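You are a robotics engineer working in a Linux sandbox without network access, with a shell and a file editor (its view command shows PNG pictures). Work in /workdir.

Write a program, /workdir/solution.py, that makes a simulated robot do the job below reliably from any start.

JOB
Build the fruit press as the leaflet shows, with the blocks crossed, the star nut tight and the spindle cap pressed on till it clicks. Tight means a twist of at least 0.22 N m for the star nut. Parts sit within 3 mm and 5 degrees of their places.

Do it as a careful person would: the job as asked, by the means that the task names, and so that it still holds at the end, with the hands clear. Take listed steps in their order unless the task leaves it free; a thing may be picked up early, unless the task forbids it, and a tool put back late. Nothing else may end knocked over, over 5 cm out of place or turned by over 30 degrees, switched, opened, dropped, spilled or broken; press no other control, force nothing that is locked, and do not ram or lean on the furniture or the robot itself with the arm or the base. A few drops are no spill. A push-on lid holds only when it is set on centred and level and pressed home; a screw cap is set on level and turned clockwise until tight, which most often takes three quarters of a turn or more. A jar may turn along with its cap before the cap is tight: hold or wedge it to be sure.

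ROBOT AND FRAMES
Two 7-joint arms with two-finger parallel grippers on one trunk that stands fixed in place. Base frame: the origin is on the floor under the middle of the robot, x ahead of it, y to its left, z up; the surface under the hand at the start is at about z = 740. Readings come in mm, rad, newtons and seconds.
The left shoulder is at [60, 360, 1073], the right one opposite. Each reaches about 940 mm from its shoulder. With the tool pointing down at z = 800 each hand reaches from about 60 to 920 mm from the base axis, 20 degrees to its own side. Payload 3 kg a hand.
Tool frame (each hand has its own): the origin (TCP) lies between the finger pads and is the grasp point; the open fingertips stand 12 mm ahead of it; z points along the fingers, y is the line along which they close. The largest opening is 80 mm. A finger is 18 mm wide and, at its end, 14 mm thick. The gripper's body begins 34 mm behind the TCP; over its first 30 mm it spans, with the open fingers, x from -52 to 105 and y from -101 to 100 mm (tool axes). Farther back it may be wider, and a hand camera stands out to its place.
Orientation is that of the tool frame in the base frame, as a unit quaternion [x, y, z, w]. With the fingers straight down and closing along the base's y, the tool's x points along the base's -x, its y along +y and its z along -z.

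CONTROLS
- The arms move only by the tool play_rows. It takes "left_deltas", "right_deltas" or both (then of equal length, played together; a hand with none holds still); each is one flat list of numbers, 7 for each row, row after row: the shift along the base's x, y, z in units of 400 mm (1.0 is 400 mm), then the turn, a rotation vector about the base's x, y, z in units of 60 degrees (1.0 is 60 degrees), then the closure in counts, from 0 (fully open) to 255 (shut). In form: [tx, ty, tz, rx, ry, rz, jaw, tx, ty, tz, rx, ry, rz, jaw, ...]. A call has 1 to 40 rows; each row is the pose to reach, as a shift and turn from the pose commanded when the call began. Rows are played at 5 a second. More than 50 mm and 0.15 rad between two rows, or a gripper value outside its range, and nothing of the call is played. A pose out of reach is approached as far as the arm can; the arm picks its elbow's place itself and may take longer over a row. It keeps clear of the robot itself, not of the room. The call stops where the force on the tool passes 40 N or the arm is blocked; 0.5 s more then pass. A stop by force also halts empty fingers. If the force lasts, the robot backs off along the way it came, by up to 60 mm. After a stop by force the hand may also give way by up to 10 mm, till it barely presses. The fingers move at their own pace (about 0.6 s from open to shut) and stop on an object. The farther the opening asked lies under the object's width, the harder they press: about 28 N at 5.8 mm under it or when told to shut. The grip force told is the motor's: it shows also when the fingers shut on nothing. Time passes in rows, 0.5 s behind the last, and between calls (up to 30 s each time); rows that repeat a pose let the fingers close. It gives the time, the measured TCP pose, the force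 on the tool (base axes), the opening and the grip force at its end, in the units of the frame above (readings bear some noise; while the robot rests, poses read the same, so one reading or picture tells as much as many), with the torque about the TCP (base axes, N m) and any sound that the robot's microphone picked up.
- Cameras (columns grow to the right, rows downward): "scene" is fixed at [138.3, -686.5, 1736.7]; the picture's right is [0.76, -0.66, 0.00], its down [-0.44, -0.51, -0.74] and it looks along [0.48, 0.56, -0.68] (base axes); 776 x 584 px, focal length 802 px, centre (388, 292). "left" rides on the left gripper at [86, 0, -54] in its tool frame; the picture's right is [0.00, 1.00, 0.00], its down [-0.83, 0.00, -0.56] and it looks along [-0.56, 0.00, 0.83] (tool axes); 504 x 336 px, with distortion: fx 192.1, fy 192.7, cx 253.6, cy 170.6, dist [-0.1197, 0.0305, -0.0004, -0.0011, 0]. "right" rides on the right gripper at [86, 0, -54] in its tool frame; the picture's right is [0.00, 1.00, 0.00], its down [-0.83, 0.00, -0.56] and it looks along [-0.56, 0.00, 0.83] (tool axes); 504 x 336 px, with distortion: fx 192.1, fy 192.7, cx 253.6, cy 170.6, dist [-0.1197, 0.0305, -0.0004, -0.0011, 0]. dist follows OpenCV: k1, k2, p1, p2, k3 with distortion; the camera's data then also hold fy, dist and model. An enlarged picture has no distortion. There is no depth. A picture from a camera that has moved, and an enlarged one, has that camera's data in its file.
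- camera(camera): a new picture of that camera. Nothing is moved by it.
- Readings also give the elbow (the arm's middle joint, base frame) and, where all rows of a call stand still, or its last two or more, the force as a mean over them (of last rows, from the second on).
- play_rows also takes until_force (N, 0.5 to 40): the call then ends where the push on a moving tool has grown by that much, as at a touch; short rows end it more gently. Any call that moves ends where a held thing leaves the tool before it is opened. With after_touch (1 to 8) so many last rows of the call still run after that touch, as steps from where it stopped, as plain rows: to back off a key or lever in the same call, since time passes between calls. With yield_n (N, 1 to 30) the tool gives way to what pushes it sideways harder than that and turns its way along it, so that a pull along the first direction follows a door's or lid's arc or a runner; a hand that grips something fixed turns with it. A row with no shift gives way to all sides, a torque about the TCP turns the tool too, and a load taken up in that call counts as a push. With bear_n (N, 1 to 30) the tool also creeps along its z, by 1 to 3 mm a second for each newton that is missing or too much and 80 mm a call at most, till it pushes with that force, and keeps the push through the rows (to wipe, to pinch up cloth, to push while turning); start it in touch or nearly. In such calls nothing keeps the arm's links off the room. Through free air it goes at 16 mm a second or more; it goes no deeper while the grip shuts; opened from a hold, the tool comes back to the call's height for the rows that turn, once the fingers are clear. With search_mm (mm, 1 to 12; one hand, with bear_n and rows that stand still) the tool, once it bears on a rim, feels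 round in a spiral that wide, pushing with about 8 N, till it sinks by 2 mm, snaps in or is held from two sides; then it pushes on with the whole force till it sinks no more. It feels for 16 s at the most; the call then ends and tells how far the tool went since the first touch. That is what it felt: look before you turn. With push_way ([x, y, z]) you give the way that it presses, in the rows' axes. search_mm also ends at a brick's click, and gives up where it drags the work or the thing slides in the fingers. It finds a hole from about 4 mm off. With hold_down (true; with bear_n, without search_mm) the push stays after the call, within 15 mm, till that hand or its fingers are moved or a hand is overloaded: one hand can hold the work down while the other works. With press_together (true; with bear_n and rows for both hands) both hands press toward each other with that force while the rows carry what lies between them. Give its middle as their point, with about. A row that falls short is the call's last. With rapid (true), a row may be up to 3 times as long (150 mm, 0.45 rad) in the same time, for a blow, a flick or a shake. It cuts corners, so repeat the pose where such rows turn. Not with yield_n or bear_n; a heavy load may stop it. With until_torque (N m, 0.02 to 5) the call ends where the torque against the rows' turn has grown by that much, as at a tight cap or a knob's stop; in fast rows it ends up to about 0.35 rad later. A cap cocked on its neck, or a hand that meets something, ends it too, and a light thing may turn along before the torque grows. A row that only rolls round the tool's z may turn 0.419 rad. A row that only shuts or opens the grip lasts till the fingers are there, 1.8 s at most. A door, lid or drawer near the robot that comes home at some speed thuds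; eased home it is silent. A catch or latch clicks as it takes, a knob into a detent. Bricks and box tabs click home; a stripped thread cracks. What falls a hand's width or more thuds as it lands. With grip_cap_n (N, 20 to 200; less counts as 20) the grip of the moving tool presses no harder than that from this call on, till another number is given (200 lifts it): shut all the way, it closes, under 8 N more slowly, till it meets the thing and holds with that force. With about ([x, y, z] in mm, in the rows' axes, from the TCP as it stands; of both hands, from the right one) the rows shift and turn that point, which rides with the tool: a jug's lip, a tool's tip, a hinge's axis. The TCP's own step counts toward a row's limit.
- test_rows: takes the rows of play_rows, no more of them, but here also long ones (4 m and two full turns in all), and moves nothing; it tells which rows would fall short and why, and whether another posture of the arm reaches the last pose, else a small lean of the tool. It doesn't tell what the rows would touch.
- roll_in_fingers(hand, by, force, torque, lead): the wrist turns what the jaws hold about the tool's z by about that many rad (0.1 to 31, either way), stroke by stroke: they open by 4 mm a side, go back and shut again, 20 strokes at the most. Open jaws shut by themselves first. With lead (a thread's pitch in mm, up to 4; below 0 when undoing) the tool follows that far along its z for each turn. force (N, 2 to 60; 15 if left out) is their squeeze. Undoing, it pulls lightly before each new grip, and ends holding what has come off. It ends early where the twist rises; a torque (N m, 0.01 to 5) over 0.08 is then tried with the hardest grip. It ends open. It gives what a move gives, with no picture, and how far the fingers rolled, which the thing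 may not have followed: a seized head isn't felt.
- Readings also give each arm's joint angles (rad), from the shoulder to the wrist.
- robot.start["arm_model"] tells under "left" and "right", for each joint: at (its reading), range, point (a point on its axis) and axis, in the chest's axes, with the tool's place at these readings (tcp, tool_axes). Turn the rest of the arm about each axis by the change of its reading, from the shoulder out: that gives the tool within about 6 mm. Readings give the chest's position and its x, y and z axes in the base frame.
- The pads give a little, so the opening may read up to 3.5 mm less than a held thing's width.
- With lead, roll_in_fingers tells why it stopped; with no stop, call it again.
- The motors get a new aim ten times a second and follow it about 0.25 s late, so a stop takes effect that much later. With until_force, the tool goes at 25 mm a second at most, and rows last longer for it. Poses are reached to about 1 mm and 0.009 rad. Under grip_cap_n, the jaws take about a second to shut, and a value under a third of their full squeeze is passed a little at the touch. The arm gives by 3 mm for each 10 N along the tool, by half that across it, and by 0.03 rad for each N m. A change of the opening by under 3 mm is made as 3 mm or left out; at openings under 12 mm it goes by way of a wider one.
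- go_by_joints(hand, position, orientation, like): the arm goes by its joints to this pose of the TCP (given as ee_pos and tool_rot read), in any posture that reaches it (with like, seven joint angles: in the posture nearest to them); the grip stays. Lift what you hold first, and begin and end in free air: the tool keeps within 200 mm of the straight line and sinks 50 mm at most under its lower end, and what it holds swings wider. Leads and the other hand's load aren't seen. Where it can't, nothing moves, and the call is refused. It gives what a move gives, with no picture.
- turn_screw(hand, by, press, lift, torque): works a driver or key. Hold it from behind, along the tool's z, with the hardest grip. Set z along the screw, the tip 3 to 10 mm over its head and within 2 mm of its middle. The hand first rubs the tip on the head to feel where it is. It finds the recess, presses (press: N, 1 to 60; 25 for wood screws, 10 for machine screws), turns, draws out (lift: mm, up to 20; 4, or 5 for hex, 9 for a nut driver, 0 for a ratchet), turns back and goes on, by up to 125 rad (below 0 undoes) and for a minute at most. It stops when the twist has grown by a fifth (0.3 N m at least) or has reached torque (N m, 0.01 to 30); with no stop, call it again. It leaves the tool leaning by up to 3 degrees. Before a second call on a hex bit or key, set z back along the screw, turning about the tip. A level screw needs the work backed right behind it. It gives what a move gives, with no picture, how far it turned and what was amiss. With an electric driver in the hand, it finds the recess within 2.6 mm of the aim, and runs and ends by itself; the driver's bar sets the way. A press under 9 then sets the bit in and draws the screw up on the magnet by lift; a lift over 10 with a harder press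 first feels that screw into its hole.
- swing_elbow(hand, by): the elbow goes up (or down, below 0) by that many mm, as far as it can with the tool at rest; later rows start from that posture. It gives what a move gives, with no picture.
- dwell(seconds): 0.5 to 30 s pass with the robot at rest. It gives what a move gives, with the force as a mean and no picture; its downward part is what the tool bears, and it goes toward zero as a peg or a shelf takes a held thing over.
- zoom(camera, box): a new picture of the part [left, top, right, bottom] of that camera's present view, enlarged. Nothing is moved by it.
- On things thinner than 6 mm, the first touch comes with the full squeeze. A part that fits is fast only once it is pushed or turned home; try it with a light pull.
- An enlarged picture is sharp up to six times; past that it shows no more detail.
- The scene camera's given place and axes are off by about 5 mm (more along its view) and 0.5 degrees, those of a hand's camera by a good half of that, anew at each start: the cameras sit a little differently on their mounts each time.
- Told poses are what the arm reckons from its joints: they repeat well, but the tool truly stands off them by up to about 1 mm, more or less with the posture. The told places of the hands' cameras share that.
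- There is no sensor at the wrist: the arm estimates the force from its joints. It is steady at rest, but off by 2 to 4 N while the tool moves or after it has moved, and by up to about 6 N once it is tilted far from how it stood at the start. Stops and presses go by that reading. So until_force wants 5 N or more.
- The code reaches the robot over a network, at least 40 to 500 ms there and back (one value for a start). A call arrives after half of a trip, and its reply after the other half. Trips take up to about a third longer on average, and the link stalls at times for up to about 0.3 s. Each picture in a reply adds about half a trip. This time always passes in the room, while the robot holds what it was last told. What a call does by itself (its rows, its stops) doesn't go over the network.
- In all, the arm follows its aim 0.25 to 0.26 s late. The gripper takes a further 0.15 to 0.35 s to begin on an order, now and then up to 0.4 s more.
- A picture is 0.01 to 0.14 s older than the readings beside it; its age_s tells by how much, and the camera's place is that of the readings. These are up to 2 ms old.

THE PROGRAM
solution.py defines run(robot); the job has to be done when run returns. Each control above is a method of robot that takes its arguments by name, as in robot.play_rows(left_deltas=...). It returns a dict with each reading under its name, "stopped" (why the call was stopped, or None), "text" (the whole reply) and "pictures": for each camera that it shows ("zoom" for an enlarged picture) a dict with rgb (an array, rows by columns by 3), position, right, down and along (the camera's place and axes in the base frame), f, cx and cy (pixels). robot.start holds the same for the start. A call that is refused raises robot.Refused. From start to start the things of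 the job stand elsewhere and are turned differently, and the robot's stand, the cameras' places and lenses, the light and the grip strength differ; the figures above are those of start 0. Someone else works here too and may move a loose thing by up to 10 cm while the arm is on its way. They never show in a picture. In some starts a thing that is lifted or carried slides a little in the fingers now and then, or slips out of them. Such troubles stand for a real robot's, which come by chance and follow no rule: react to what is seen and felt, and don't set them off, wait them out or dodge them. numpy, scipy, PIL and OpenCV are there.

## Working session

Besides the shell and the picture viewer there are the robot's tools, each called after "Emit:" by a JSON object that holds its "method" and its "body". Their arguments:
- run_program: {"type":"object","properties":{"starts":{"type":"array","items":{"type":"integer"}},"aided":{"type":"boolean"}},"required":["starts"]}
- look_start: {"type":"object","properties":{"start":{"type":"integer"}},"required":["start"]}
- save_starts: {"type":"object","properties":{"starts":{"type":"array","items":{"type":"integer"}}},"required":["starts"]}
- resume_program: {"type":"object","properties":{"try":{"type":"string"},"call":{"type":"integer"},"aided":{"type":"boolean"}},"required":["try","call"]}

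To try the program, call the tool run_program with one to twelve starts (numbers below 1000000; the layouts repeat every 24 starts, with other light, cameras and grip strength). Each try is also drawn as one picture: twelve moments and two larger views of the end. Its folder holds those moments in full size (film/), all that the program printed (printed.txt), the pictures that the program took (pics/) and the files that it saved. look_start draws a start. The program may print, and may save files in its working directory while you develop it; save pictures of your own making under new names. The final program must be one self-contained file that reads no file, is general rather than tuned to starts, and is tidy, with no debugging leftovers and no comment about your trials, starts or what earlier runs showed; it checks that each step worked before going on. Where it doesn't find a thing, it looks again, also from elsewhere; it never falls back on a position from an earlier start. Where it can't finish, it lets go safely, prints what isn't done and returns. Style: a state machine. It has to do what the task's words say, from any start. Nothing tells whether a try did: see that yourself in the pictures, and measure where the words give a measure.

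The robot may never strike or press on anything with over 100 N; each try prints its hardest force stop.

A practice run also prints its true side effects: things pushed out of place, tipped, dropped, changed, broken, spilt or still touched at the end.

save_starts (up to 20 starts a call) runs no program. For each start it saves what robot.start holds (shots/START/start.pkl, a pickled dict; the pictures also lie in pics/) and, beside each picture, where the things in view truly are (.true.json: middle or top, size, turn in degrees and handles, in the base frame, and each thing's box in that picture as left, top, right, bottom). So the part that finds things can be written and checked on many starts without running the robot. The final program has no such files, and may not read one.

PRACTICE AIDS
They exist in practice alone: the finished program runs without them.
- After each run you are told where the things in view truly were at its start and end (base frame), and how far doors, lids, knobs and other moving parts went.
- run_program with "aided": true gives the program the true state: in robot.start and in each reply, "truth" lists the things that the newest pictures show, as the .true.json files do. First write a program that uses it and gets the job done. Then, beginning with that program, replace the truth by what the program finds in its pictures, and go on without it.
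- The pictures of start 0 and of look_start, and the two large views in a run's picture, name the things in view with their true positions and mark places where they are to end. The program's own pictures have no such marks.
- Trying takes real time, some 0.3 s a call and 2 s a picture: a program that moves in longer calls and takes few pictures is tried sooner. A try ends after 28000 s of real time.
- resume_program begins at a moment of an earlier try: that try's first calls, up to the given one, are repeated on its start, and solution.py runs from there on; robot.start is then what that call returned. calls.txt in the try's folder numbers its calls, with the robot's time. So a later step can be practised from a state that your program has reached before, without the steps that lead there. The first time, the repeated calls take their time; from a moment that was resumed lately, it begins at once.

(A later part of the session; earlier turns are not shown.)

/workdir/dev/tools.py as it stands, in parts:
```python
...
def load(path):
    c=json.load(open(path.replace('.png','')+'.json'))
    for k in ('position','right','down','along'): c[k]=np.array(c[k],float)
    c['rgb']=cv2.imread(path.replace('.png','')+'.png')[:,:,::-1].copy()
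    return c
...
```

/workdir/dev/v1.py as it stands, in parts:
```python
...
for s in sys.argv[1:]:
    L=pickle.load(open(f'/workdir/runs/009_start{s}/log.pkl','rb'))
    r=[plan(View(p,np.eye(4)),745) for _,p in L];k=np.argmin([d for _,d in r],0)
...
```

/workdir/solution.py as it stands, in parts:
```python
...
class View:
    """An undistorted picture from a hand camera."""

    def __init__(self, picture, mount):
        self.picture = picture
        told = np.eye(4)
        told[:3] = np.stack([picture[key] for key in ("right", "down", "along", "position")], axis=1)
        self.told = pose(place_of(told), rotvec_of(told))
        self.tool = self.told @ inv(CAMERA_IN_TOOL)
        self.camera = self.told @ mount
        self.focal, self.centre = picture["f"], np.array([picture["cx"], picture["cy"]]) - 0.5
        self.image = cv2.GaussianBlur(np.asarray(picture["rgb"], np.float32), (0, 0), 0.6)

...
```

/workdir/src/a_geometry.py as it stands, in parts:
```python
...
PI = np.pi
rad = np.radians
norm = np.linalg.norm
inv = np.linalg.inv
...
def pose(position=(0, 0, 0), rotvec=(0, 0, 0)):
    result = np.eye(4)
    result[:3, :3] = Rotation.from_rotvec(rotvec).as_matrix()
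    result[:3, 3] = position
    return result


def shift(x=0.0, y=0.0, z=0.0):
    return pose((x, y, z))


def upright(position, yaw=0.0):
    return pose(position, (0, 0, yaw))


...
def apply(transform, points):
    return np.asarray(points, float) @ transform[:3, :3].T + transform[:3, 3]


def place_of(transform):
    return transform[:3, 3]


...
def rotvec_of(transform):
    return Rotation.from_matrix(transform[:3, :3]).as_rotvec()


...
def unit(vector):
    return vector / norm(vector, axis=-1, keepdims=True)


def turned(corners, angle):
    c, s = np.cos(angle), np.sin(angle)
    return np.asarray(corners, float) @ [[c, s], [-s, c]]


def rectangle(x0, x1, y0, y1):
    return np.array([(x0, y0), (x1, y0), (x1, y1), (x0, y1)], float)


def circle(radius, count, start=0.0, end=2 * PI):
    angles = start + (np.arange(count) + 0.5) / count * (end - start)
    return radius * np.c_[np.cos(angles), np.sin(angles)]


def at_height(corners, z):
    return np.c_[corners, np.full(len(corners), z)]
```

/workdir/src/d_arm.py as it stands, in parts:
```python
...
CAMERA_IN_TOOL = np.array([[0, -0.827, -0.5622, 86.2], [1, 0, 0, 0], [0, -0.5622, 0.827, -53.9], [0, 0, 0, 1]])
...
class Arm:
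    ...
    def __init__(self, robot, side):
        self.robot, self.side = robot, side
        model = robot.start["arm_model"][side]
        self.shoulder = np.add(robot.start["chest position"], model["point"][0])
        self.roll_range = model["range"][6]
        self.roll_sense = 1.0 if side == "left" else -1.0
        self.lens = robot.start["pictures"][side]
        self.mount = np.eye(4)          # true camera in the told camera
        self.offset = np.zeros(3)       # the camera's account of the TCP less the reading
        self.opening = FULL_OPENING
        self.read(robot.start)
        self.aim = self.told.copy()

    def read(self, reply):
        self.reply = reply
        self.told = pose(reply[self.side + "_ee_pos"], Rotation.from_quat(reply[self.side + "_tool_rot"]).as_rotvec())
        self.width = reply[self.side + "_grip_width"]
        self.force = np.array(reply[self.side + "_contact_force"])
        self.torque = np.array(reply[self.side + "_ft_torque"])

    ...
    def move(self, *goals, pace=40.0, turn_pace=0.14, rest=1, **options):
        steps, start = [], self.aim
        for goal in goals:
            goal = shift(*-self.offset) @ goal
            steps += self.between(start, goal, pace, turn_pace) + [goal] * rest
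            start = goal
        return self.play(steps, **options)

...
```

View /workdir/dev/m.png

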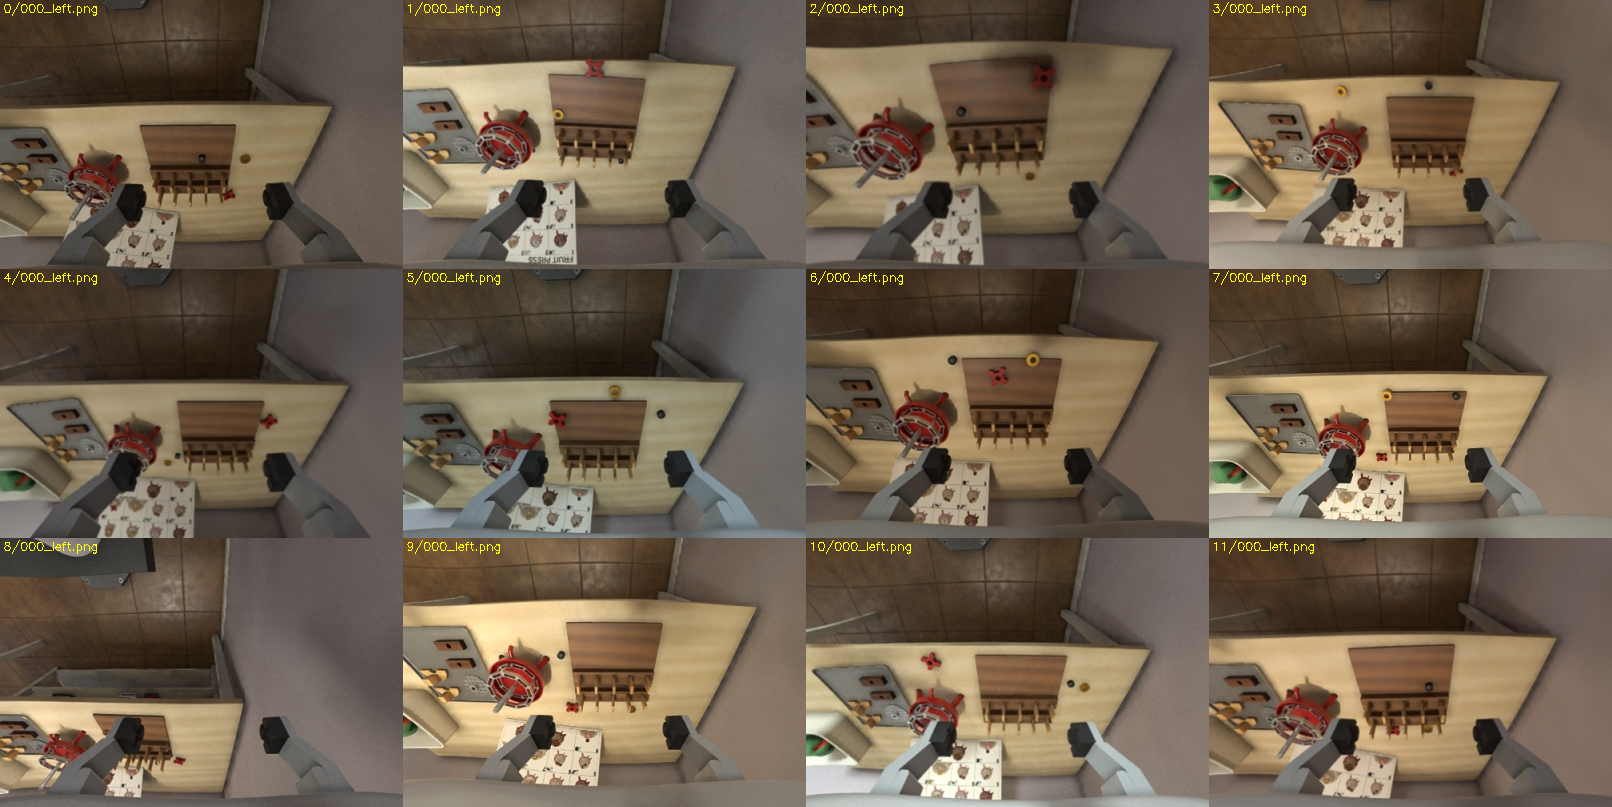

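```bash
cd /workdir; cat > src/b_shapes.py <<'EOF'
# ---------------------------------------------------------------------------------------------
# Shapes: each part in its own axes, z up from its foot

class Shape:
    """The edges by which a thing is known in a picture, and the convex pieces that it fills."""

    def __init__(self, gap=3.0):
        self.gap = gap
        self.points, self.tangents = np.empty((0, 3)), np.empty((0, 3))
        self.barrels = []       # radius, foot and top of upright cylinders, known by their outline
        self.pieces = []        # corners, foot and top of prisms
        self.planes = []        # the same as normals and offsets

    def add(self, points, tangents):
        self.points = np.vstack([self.points, points])
        self.tangents = np.vstack([self.tangents, np.broadcast_to(tangents, np.shape(points))])

    def line(self, a, b):
        step = np.subtract(b, a)
        count = max(2, round(norm(step) / self.gap))
        self.add(a + np.outer(np.arange(1, count + 1) / (count + 1), step), unit(step))

    def path(self, corners, z, closed=False):
        corners = at_height(corners, z)
        for a, b in zip(corners, np.roll(corners, -1, axis=0) if closed else corners[1:]):
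            self.line(a, b)

    def arc(self, radius, z, start=0.0, end=2 * PI, centre=(0, 0)):
        ways = circle(1.0, max(2, round(radius * (end - start) / self.gap)), start, end)
        self.add(at_height(centre + radius * ways, z), at_height(turned(ways, PI / 2), 0))

    def fill(self, corners, foot, top):
        corners = np.asarray(corners, float)
        normals = unit(turned(np.roll(corners, -1, axis=0) - corners, PI / 2))
        normals *= np.sign((corners[0] - corners.mean(0)) @ normals[0])
        self.pieces.append((corners, foot, top))
        self.planes.append((np.vstack([at_height(normals, 0), (0, 0, 1), (0, 0, -1)]),
                            np.r_[(normals * corners).sum(1), top, -foot]))

    def fill_ring(self, inner, outer, foot, top, count=16, start=0.0, end=2 * PI):
        step = (end - start) / count
        for angle in start + step * np.arange(count):
            a, b = turned((1, 0), angle), turned((1, 0), angle + step)
            near = inner / np.cos(step / 2)
            self.fill([near * a, outer * a, outer * b, near * b], foot, top)

    def prism(self, corners, foot, top):
        for z in (foot, top):
            self.path(corners, z, closed=True)
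        for corner in corners:
            self.line((*corner, foot), (*corner, top))
        self.fill(corners, foot, top)

    def tube(self, inner, outer, foot, top):
        for z in (foot, top):
            self.arc(outer, z)
        self.arc(inner, top)
        self.barrels.append((outer, foot, top))
        self.fill_ring(inner, outer, foot, top)

    def edges(self, eye):
        """Points and tangents of all edges, with the outlines that an eye at this place sees."""
        points, tangents = [self.points], [self.tangents]
        for radius, foot, top in self.barrels:
            heights = np.linspace(foot, top, round((top - foot) / self.gap) + 3)[1:-1]
            if norm(eye[:2]) > 1.5 * radius:
                for sense in (-1, 1):
                    spot = turned(radius * unit(eye[:2]), sense * np.arccos(radius / norm(eye[:2])))
                    points.append(np.c_[np.tile(spot, (len(heights), 1)), heights])
                    tangents.append(np.tile((0.0, 0.0, 1.0), (len(heights), 1)))
        return np.vstack(points), np.vstack(tangents)

    def hides(self, points, eye, margin=-0.25):
        """Which points lie behind or inside this shape, grown by the margin."""
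        hidden = np.zeros(len(points), bool)
        for normals, offsets in self.planes:
            room, rate = offsets + margin - points @ normals.T, (eye - points) @ normals.T
            share = room / np.where(abs(rate) < 1e-9, 1e-9, rate)
            enter = np.where(rate < 0, share, 0.0).max(1)
            hidden |= np.maximum(enter, 0.0) < np.minimum(np.where(rate >= 0, share, 1.0).min(1), 1.0)
        return hidden

    def skin(self, gap=6.0):
        """Points all over the pieces."""
        points = []
        for corners, foot, top in self.pieces:
            rim = np.vstack([np.linspace(a, b, int(norm(b - a) / gap) + 1, endpoint=False)
                             for a, b in zip(corners, np.roll(corners, -1, axis=0))])
            points += [at_height(rim, z) for z in np.linspace(foot, top, int((top - foot) / gap) + 2)]
        return np.vstack(points)

    @property
    def bounds(self):
        """The eight corners of the box round the shape."""
        corners = np.vstack([at_height(corners, z) for corners, *heights in self.pieces for z in heights])
        return np.array(np.meshgrid(*np.c_[corners.min(0), corners.max(0)])).reshape(3, -1).T


FLOOR, RING_TOP, SPINDLE_TOP = 59.5, 113.5, 186.3
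LOWER_RING_TOP, SLOT_RADIUS, PAN_RADIUS, FOOT_RADIUS = 69.3, 56.67, 80.75, 85.0
FEET = np.array([turned((FOOT_RADIUS, 0), rad(angle)) for angle in (90, 210, 330)])
SPOUT = np.array([(0, -reach, 55) for reach in (90, 95, 100, 105)])


def frame_shape():
    """The frame; its spout points along -y."""
    shape, slant = Shape(gap=4.0), np.tan(PI / 10)
    inner, near, far, outer, half = 49.83, 52.17, 61.16, 63.45, 14.6
    for angle in np.arange(10) * PI / 5:
        def side(radius):
            return turned([(radius, -radius * slant), (radius, radius * slant)], angle)
        slot = turned(rectangle(near, far, -half, half), angle)
        shape.path(slot, RING_TOP, closed=True)
        shape.path(side(inner), RING_TOP)
        shape.path(side(outer), RING_TOP)
        for foot, top in ((RING_TOP - 10, RING_TOP), (FLOOR, LOWER_RING_TOP)):
            shape.fill([*side(inner), *side(near)[::-1]], foot, top)
            shape.fill([*side(far), *side(outer)[::-1]], foot, top)
            shape.fill([slot[3], slot[2], *turned(slot[[1, 0]], PI / 5)], foot, top)
    for angle in -PI / 2 + np.arange(5) * 2 * PI / 5:
        shape.fill(turned(rectangle(62, 67.9, -3.9, 3.9), angle), FLOOR, RING_TOP)
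    shape.arc(PAN_RADIUS, 75)
    shape.fill(circle(PAN_RADIUS, 20), 50, FLOOR)
    shape.fill(rectangle(-6, 6, -110, -75), 40, 60)
    for foot in FEET:
        shape.fill(foot + circle(11, 8), 0, 20)
    shape.fill(circle(6.9, 12), FLOOR, SPINDLE_TOP - 1.5)
    shape.barrels.append((7.05, SPINDLE_TOP - 40, SPINDLE_TOP - 3))
    shape.gap = 2.0
    shape.arc(5.5, SPINDLE_TOP)
    return shape


def drain_shape():
    shape = Shape(gap=4.0)
    shape.arc(47, 4)
    shape.fill(circle(47, 24), 0, 4)
    shape.gap = 1.5
    shape.arc(12.5, 19)
    shape.arc(7.7, 19)
    shape.barrels.append((12.5, 4, 19))
    shape.fill_ring(7.7, 12.5, 4, 19)
    return shape


def half_plate_shape():
    """The origin is the middle of the notch; the post stands along +y."""
    shape, outer, notch = Shape(), 47.4, 14.1
    for z in (0, 11.8):
        shape.arc(outer, z, 0.03, PI - 0.03)
        shape.arc(notch, z, 0.1, PI - 0.1)
        for sense in (-1, 1):
            shape.path([(sense * notch, 1.0), (sense * outer, 1.0)], z)
    shape.fill_ring(notch, outer, 0, 11.8, 12, 0.04, PI - 0.04)
    shape.prism(rectangle(-10.6, 10.6, 16.1, 43.6), 11.8, 46)
    return shape


def stave_shape():
    shape = Shape(gap=2.0)
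    quarter = np.array([(14, 2.5), (12.5, 4)])
    corners = np.vstack([quarter, quarter[::-1] * (-1, 1), -quarter, quarter[::-1] * (1, -1)])
    for z in (0, 80):
        shape.path(corners, z, closed=True)
    shape.gap = 4.0
    for corner in corners[abs(corners[:, 1]) > 3]:
        shape.line((*corner, 0), (*corner, 80))
    shape.fill(corners, 0, 80)
    return shape


def block_shape():
    shape = Shape()
    shape.prism(rectangle(-43, 43, -15, 15), 0, 18)
    shape.gap = 1.5
    shape.arc(7.8, 18)
    return shape


def washer_shape():
    shape = Shape(gap=1.5)
    shape.tube(7.8, 16.1, 0, 10)
    return shape


def nut_shape():
    shape, half, reach, bend = Shape(gap=2.0), 6.2, 28.9, 4.5
    shape.tube(7.5, 14.1, 0, 18)
    for angle in np.arange(4) * PI / 2:
        for z in (3, 17):
            shape.path(turned([(reach, bend - half), (reach, half - bend)], angle), z)
            for sense in (-1, 1):
                shape.path(turned([(14, sense * half), (reach - bend, sense * half)], angle), z)
                start = angle + min(0, sense * PI / 2)
                shape.arc(bend, z, start, start + PI / 2, turned((reach - bend, sense * (half - bend)), angle))
        arm = [(10, half), (reach - bend / 2, half), (reach, half - bend / 2)]
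        shape.fill(turned([*arm, *(np.array(arm[::-1]) * (1, -1))], angle), 3, 17)
    return shape


def cap_shape():
    shape = Shape(gap=1.5)
    for z in (0, 14):
        shape.arc(11.1, z)
    shape.barrels.append((11.1, 0, 14))
    shape.fill(circle(11.1, 16), 0, 14)
    shape.fill(circle(6, 8), 14, 17)
    return shape


def rack_shape():
    """The board and its two bars; the origin is under the middle of the ten staves."""
    shape = Shape()
    shape.fill(rectangle(-205, 80, -130, 130), -10, 0)
    for row in (-37.5, 37.5):
        shape.fill(rectangle(row - 23.5, row + 23.5, -127, 127), 0, 20.5)
    return shape


FRAME, RACK = frame_shape(), rack_shape()
RACK_SLOTS = np.array([(row, 50.0 * place, 0) for row in (-37.5, 37.5) for place in range(-2, 3)])


EOF
cat > src/c_vision.py <<'EOF'
# ---------------------------------------------------------------------------------------------
# Vision

def edge_field(image, blur):
    """Edge directions as complex numbers of doubled angle, near 1 in size on any clear edge."""
    dx, dy = (cv2.Sobel(image, cv2.CV_32F, *order) / 8 for order in ((1, 0), (0, 1)))
    xx, yy, xy = (dx * dx).sum(2), (dy * dy).sum(2), (dx * dy).sum(2)
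    scale = cv2.dilate(xx + yy, np.ones((5, 5))) + 4 * np.median(xx + yy) + 4
    return cv2.GaussianBlur(np.dstack([(yy - xx) / scale, -2 * xy / scale]), (0, 0), blur)


def doubled(tangents):
    angles = 2 * np.arctan2(tangents[..., 1], tangents[..., 0])
    return np.stack([np.cos(angles), np.sin(angles)], axis=-1)


def sample(image, pixels, border=cv2.BORDER_CONSTANT, method=cv2.INTER_LINEAR):
    pixels = np.asarray(pixels, np.float32)
    return cv2.remap(image, pixels[..., 0], pixels[..., 1], method, borderMode=border)


def span(reach, step):
    return np.arange(-round(reach / step), round(reach / step) + 1) * step


def lattice(x=(0,), y=(0,), z=(0,), rx=(0,), ry=(0,), rz=(0,)):
    """All combinations of these shifts and turns."""
    return np.array(np.meshgrid(x, y, z, rx, ry, rz), float).reshape(6, -1).T


@dataclass
class Sighting:
    pose: np.ndarray
    score: float        # share of the edges in sight that the picture shows


class View:
    """An undistorted picture from a hand camera."""

    def __init__(self, picture, mount):
        told = np.eye(4)
        told[:3] = np.stack([picture[key] for key in ("right", "down", "along", "position")], axis=1)
        self.told = pose(place_of(told), rotvec_of(told))
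        self.tool = self.told @ inv(CAMERA_IN_TOOL)
        self.camera = self.told @ mount
        self.focal, self.centre = picture["f"], np.array([picture["cx"], picture["cy"]]) - 0.5
        self.image = cv2.GaussianBlur(np.asarray(picture["rgb"], np.float32), (0, 0), 0.6)
        self.grain = float(np.median(norm(np.diff(self.image, axis=1), axis=2)))
        self.screens = []       # shapes with their poses that are always in the way

    def pixels(self, points):
        seen = apply(inv(self.camera), points)
        return seen[..., :2] / np.maximum(seen[..., 2:], 1.0) * self.focal + self.centre

    def holds(self, pixels, margin=3):
        return ((pixels > margin) & (pixels < np.array(self.image.shape[1::-1]) - 1 - margin)).all(-1)

    def scale_at(self, point):
        """Pixels to a mm."""
        return self.focal / max(apply(inv(self.camera), point)[2], 1.0)

    def sees(self, points, screens=(), margin=0.5):
        seen = self.holds(self.pixels(points))
        for shape, where in (*self.screens, *screens):
            back = inv(where)
            seen[seen] = ~shape.hides(apply(back, points[seen]), apply(back, place_of(self.camera)), margin)
        return seen

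    def colours(self, points):
        return sample(self.image, self.pixels(points)[None], cv2.BORDER_REPLICATE)[0]

    def edges_of(self, shape, where, screens):
        """The edge points in sight and their tangents, in the shape's axes."""
        eye = apply(inv(where), place_of(self.camera))
        points, tangents = shape.edges(eye)
        seen = ~shape.hides(points, eye) & self.sees(apply(where, points), screens)
        return points[seen], tangents[seen]

    def ways(self, points, tangents, where):
        return unit(self.pixels(apply(where, points + 0.1 * tangents)) - self.pixels(apply(where, points)))

    def sweep(self, shape, guess, axes, steps, screens=(), blur=1.0):
        """Of the guess moved by each step, given in those axes, the pose that lies best on edges."""
        points, tangents = self.edges_of(shape, guess, screens)
        if len(points) < 8:
            return guess
        few = np.linspace(0, len(points) - 1, min(len(points), 300)).astype(int)
        points, tangents = points[few], tangents[few]
        directions = edge_field(self.image, blur)
        best, best_score = guess, -np.inf
        for turn in np.unique(steps[:, 3:], axis=0):
            shifts = steps[(steps[:, 3:] == turn).all(1), :3] @ axes[:3, :3].T
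            swung = axes @ pose(rotvec=turn) @ inv(axes) @ guess
            found = sample(directions, self.pixels(apply(swung, points) + shifts[:, None]))
            scores = (found * doubled(self.ways(points, tangents, swung))).sum(2).mean(1)
            if scores.max() > best_score:
                best, best_score = shift(*shifts[scores.argmax()]) @ swung, scores.max()
        return best

    def nearest_edges(self, pixels, ways, reach):
        """For each pixel, how far across its way an edge lies, and how strong that is."""
        across = turned(ways, PI / 2)
        steps = np.arange(-reach - 1, reach + 1.01, 0.5)
        profile = np.mean([sample(self.image, pixels[:, None] + steps[:, None] * across[:, None] + along * ways[:, None],
                                  cv2.BORDER_REPLICATE, cv2.INTER_CUBIC) for along in (-1.5, 0, 1.5)], axis=0)
        slope = norm(profile[:, 2:] - profile[:, :-2], axis=2)
        before, here, after, steps = slope[:, :-2], slope[:, 1:-1], slope[:, 2:], steps[2:-2]
        merit = np.minimum(here, 25) * np.exp(-(steps / reach) ** 2) * ((here >= before) & (here > after))
        best = np.arange(len(pixels)), merit.argmax(1)
        bend = np.minimum(before[best] - 2 * here[best] + after[best], -1e-6)
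        offsets = steps[best[1]] + 0.25 * np.clip((before[best] - after[best]) / bend, -1, 1)
        return offsets, here[best] * (merit[best] > 0) * (here[best] > 1.5 + 1.5 * self.grain)

    def fit(self, shape, start, axes, spread, screens=(), reaches=(3, 2, 2)):
        """The pose near the start whose edges lie on the picture's; spread says how freely it may move."""
        points, tangents = self.edges_of(shape, start, screens)
        if len(points) < 8:
            return Sighting(start, 0.0)
        change, where = np.zeros(6), start
        for reach in reaches:
            ways = self.ways(points, tangents, where)
            across, pixels = turned(ways, PI / 2), self.pixels(apply(where, points))
            offsets, strength = self.nearest_edges(pixels, ways, reach)

            def misses(amounts):
                moved = axes @ pose(amounts[:3], amounts[3:]) @ inv(axes) @ start
                return ((self.pixels(apply(moved, points)) - pixels) * across).sum(1) - offsets

            slopes = np.stack([(misses(change + 1e-4 * way) - misses(change)) / 1e-4 for way in np.eye(6)], axis=1)
            for _ in range(4):
                miss = misses(change)
                weights = np.minimum(strength / 15, 1) / (1 + (miss / (0.25 * reach)) ** 2) / 0.7 ** 2
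                change -= np.linalg.solve(slopes.T @ (slopes * weights[:, None]) + np.diag(np.power(spread, -2.0)),
                                          slopes.T @ (weights * miss) + change / np.square(spread))
            where = axes @ pose(change[:3], change[3:]) @ inv(axes) @ start
        along = (sample(edge_field(self.image, 1.0), self.pixels(apply(where, points))[None])[0] * doubled(ways)).sum(1)
        return Sighting(where, float(np.mean((abs(misses(change)) < 1.2) & (strength > 0) & (along > 0.05))))

    def locate(self, shape, guess, reach, rise=0.0, twist=0.0, screens=()):
        """Finds a thing that stands level within reach of the guess, sideways, in height and in yaw."""
        pixel = 1 / self.scale_at(apply(guess, shape.points.mean(0)))
        size = norm(shape.points[:, :2], axis=1).max()
        where, sideways, height, turn = guess, reach, rise, twist
        while sideways > 1.5 * pixel:
            step = max(sideways / 9, pixel)
            steps = lattice(span(sideways, step), span(sideways, step), span(height, 2.5 * step),
                            rz=span(turn, 1.5 * step / size))
            where = self.sweep(shape, where, shift(*place_of(where)), steps, screens, max(1.0, 0.5 * step / pixel))
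            if step == pixel:
                break
            sideways, height, turn = 3 * step, min(height, 4 * step), min(turn, 2 * step / size)
        spread = np.array([3, 3, max(rise, 1e-3), 1e-5, 1e-5, max(twist, 1e-5)])
        return self.fit(shape, where, shift(*place_of(where)), spread, screens)


class Plan:
    """A raster over the work area: rows along x, columns along y."""

    def __init__(self, low, high, cell):
        self.low, self.cell = np.array(low, float), cell
        self.x, self.y = np.meshgrid(np.arange(low[0], high[0], cell), np.arange(low[1], high[1], cell), indexing="ij")

    def points(self, z):
        return np.dstack([self.x, self.y, np.full(self.x.shape, z)])

    def cells(self, points):
        index = np.round((np.asarray(points)[..., :2] - self.low) / self.cell).astype(int)
        index = np.clip(index, 0, np.subtract(self.x.shape, 1))
        return index[..., 0], index[..., 1]


def sketch_of(shape):
    """The level edges that show from above, by height."""
    eye = np.array([0, 0, 1e4])
    shown = ~shape.hides(shape.points, eye) & (abs(shape.tangents[:, 2]) < 0.1)
    for corners, foot, top in shape.pieces:
        shown &= ~np.isclose(shape.points[:, 2], foot) | (foot > 20)
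    return {z: (shape.points[shown & level, :2], shape.tangents[shown & level, :2])
            for z in np.unique(shape.points[shown, 2]) for level in [shape.points[:, 2] == z]}


def proposals(view, sketch, period, support, count):
    """The likeliest poses of a thing that stands about at the support's height, in a view from above."""
    x, y = place_of(view.camera)[:2]
    plan = Plan((x - 220, y - 360), (x + 330, y + 360), 1.4)
    size = tuple(cv2.getOptimalDFTSize(n) for n in plan.x.shape)
    spectra = {}
    for z in sketch:
        pixels = view.pixels(plan.points(support + z))
        found = edge_field(sample(view.image, pixels, cv2.BORDER_REPLICATE), 0.8) * view.holds(pixels)[..., None]
        spectra[z] = cv2.dft(np.pad(found, [(0, size[0] - found.shape[0]), (0, size[1] - found.shape[1]), (0, 0)]))
    radius = max(norm(points, axis=1).max() for points, _ in sketch.values())
    best, yaws = np.full(size, -1.0), np.zeros(size)
    for yaw in np.linspace(0, period, int(period * radius / 3.5) + 1, endpoint=False):
        product = 0
        for z, (points, tangents) in sketch.items():
            stencil = np.zeros((*size, 2), np.float32)
            index = np.round(turned(points, yaw) / plan.cell).astype(int) % size
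            np.add.at(stencil, (index[:, 0], index[:, 1]), doubled(turned(tangents, yaw)[:, ::-1]))
            product = product + cv2.mulSpectrums(spectra[z], cv2.dft(stencil), 0, conjB=True)
        score = cv2.idft(product, flags=cv2.DFT_SCALE)[..., 0] / sum(len(points) for points, _ in sketch.values())
        yaws[score > best] = yaw
        best = np.maximum(best, score)
    best = best[:plan.x.shape[0], :plan.x.shape[1]]
    peaks = np.argwhere((best == cv2.dilate(best, np.ones((13, 13)))) & (best > 0.1))
    peaks = peaks[np.argsort(-best[tuple(peaks.T)])[:count]]
    return [upright((plan.x[i, j], plan.y[i, j], support), yaws[i, j]) for i, j in peaks]


EOF
cat > dev/v3.py <<'EOF'
import pickle,sys,time
for f in 'a_geometry b_shapes c_vision d_arm'.split(): exec(open(f'/workdir/src/{f}.py').read())
K=dict(frame=(FRAME,PI/5,2,0),drain=(drain_shape(),0,2,4),half=(half_plate_shape(),2*PI,4,4),block=(block_shape(),PI,5,4),stave=(stave_shape(),PI,25,10),washer=(washer_shape(),0,5,5),nut=(nut_shape(),PI/2,3,5),cap=(cap_shape(),0,8,5))
rows=[]
for s in sys.argv[1:]:
    L=pickle.load(open(f'/workdir/runs/009_start{s}/log.pkl','rb'));ims=[]
    for _,p in L[1:4]:
        v=View(p,np.eye(4));im=cv2.resize(p['rgb'],None,fx=1.2,fy=1.2);t=time.time()
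        for k,(sh,per,n,sup) in K.items():
            for g in proposals(v,sketch_of(sh),per,740+sup,n):
                r=v.locate(sh,g,3,8,.08 if per else 0)
                if r.score>.5:
                    P,_=v.edges_of(sh,r.pose,())
                    for u in v.pixels(apply(r.pose,P)): cv2.circle(im,(int((u[0]+.5)*1.2),int((u[1]+.5)*1.2)),0,(0,255,0))
                    cv2.putText(im,'%s%d'%(k[0],r.score*100),(int(u[0]*1.2),int(u[1]*1.2)),0,.4,(0,255,255),1)
        print(time.time()-t,v.grain);ims.append(im)
    rows.append(np.hstack(ims))
cv2.imwrite('/workdir/dev/m.png',np.vstack(rows)[...,::-1])
EOF
export OMP_NUM_THREADS=1 OPENBLAS_NUM_THREADS=1; python3 dev/v3.py 0 2 9
```

```text
Traceback (most recent call last):
  File "/workdir/dev/v3.py", line 10, in <module>
    for g in proposals(v,sketch_of(sh),per,740+sup,n):
             ~~~~~~~~~^^^^^^^^^^^^^^^^^^^^^^^^^^^^^^^
  File "<string>", line 192, in proposals
ValueError: max() iterable argument is empty
```

View /workdir/dev/m.png

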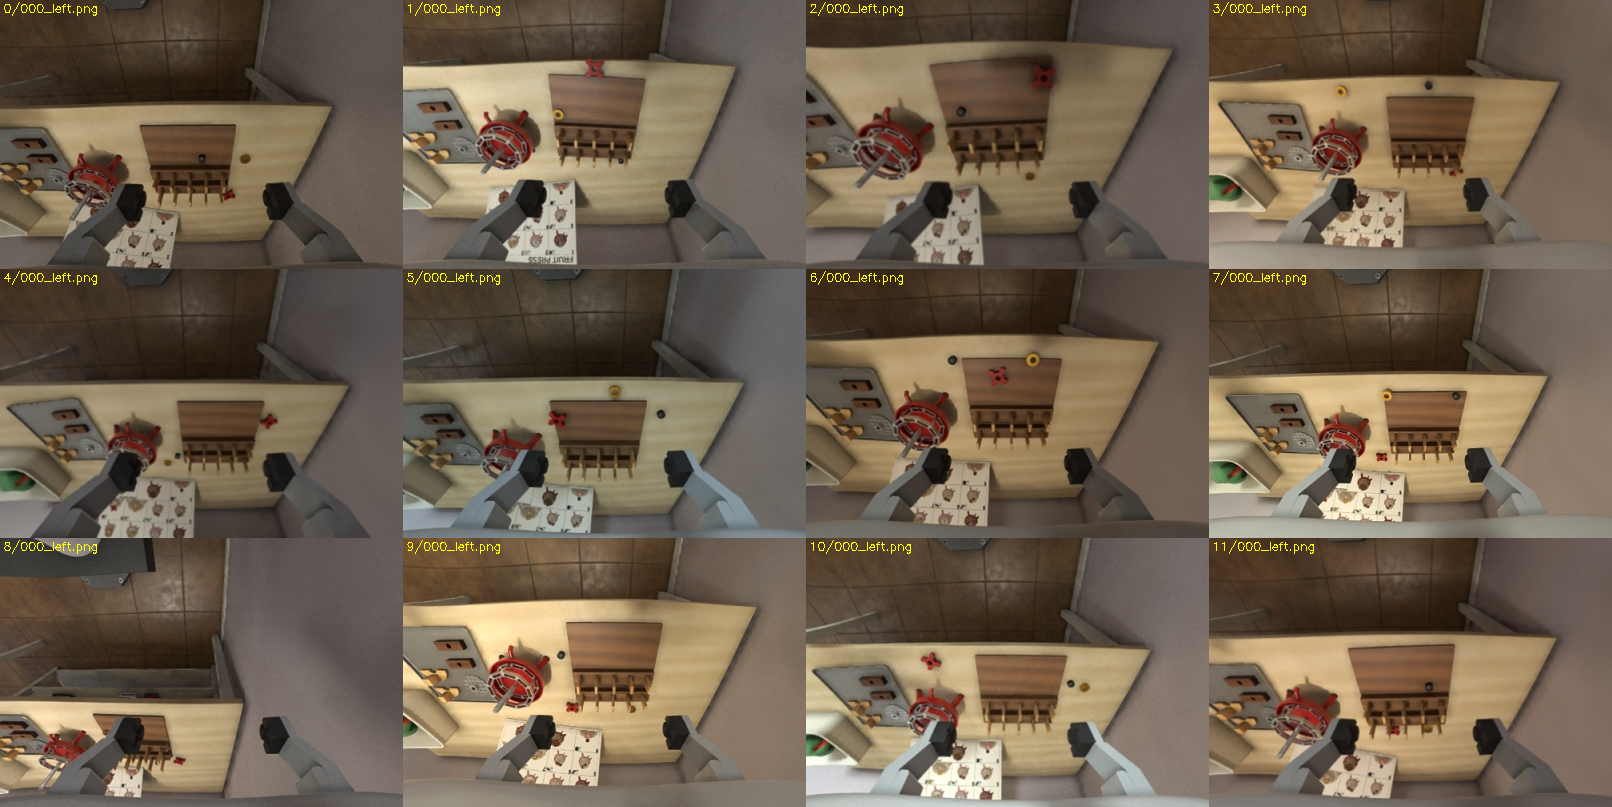

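```bash
cd /workdir; python3 - <<'EOF'
s=open('src/c_vision.py').read()
s=s.replace('''    shown = ~shape.hides(shape.points, eye) & (abs(shape.tangents[:, 2]) < 0.1)
    for corners, foot, top in shape.pieces:
        shown &= ~np.isclose(shape.points[:, 2], foot) | (foot > 20)
''','''    shown = ~shape.hides(shape.points, eye) & (abs(shape.tangents[:, 2]) < 0.1) & (shape.points[:, 2] > 3.5)
''')
open('src/c_vision.py','w').write(s)
EOF
export OMP_NUM_THREADS=1 OPENBLAS_NUM_THREADS=1; rm dev/m.png; python3 dev/v3.py 0 2 9
```

```text
2.9971096515655518 1.6730167865753174
2.8979105949401855 1.8255615234375
2.832676410675049 1.3862183094024658
2.529433488845825 1.3461785316467285
2.943443536758423 1.6275670528411865
2.8477783203125 1.0366497039794922
2.406156063079834 1.3039186000823975
2.734628200531006 1.68595290184021
2.521620273590088 2.7351431846618652
```

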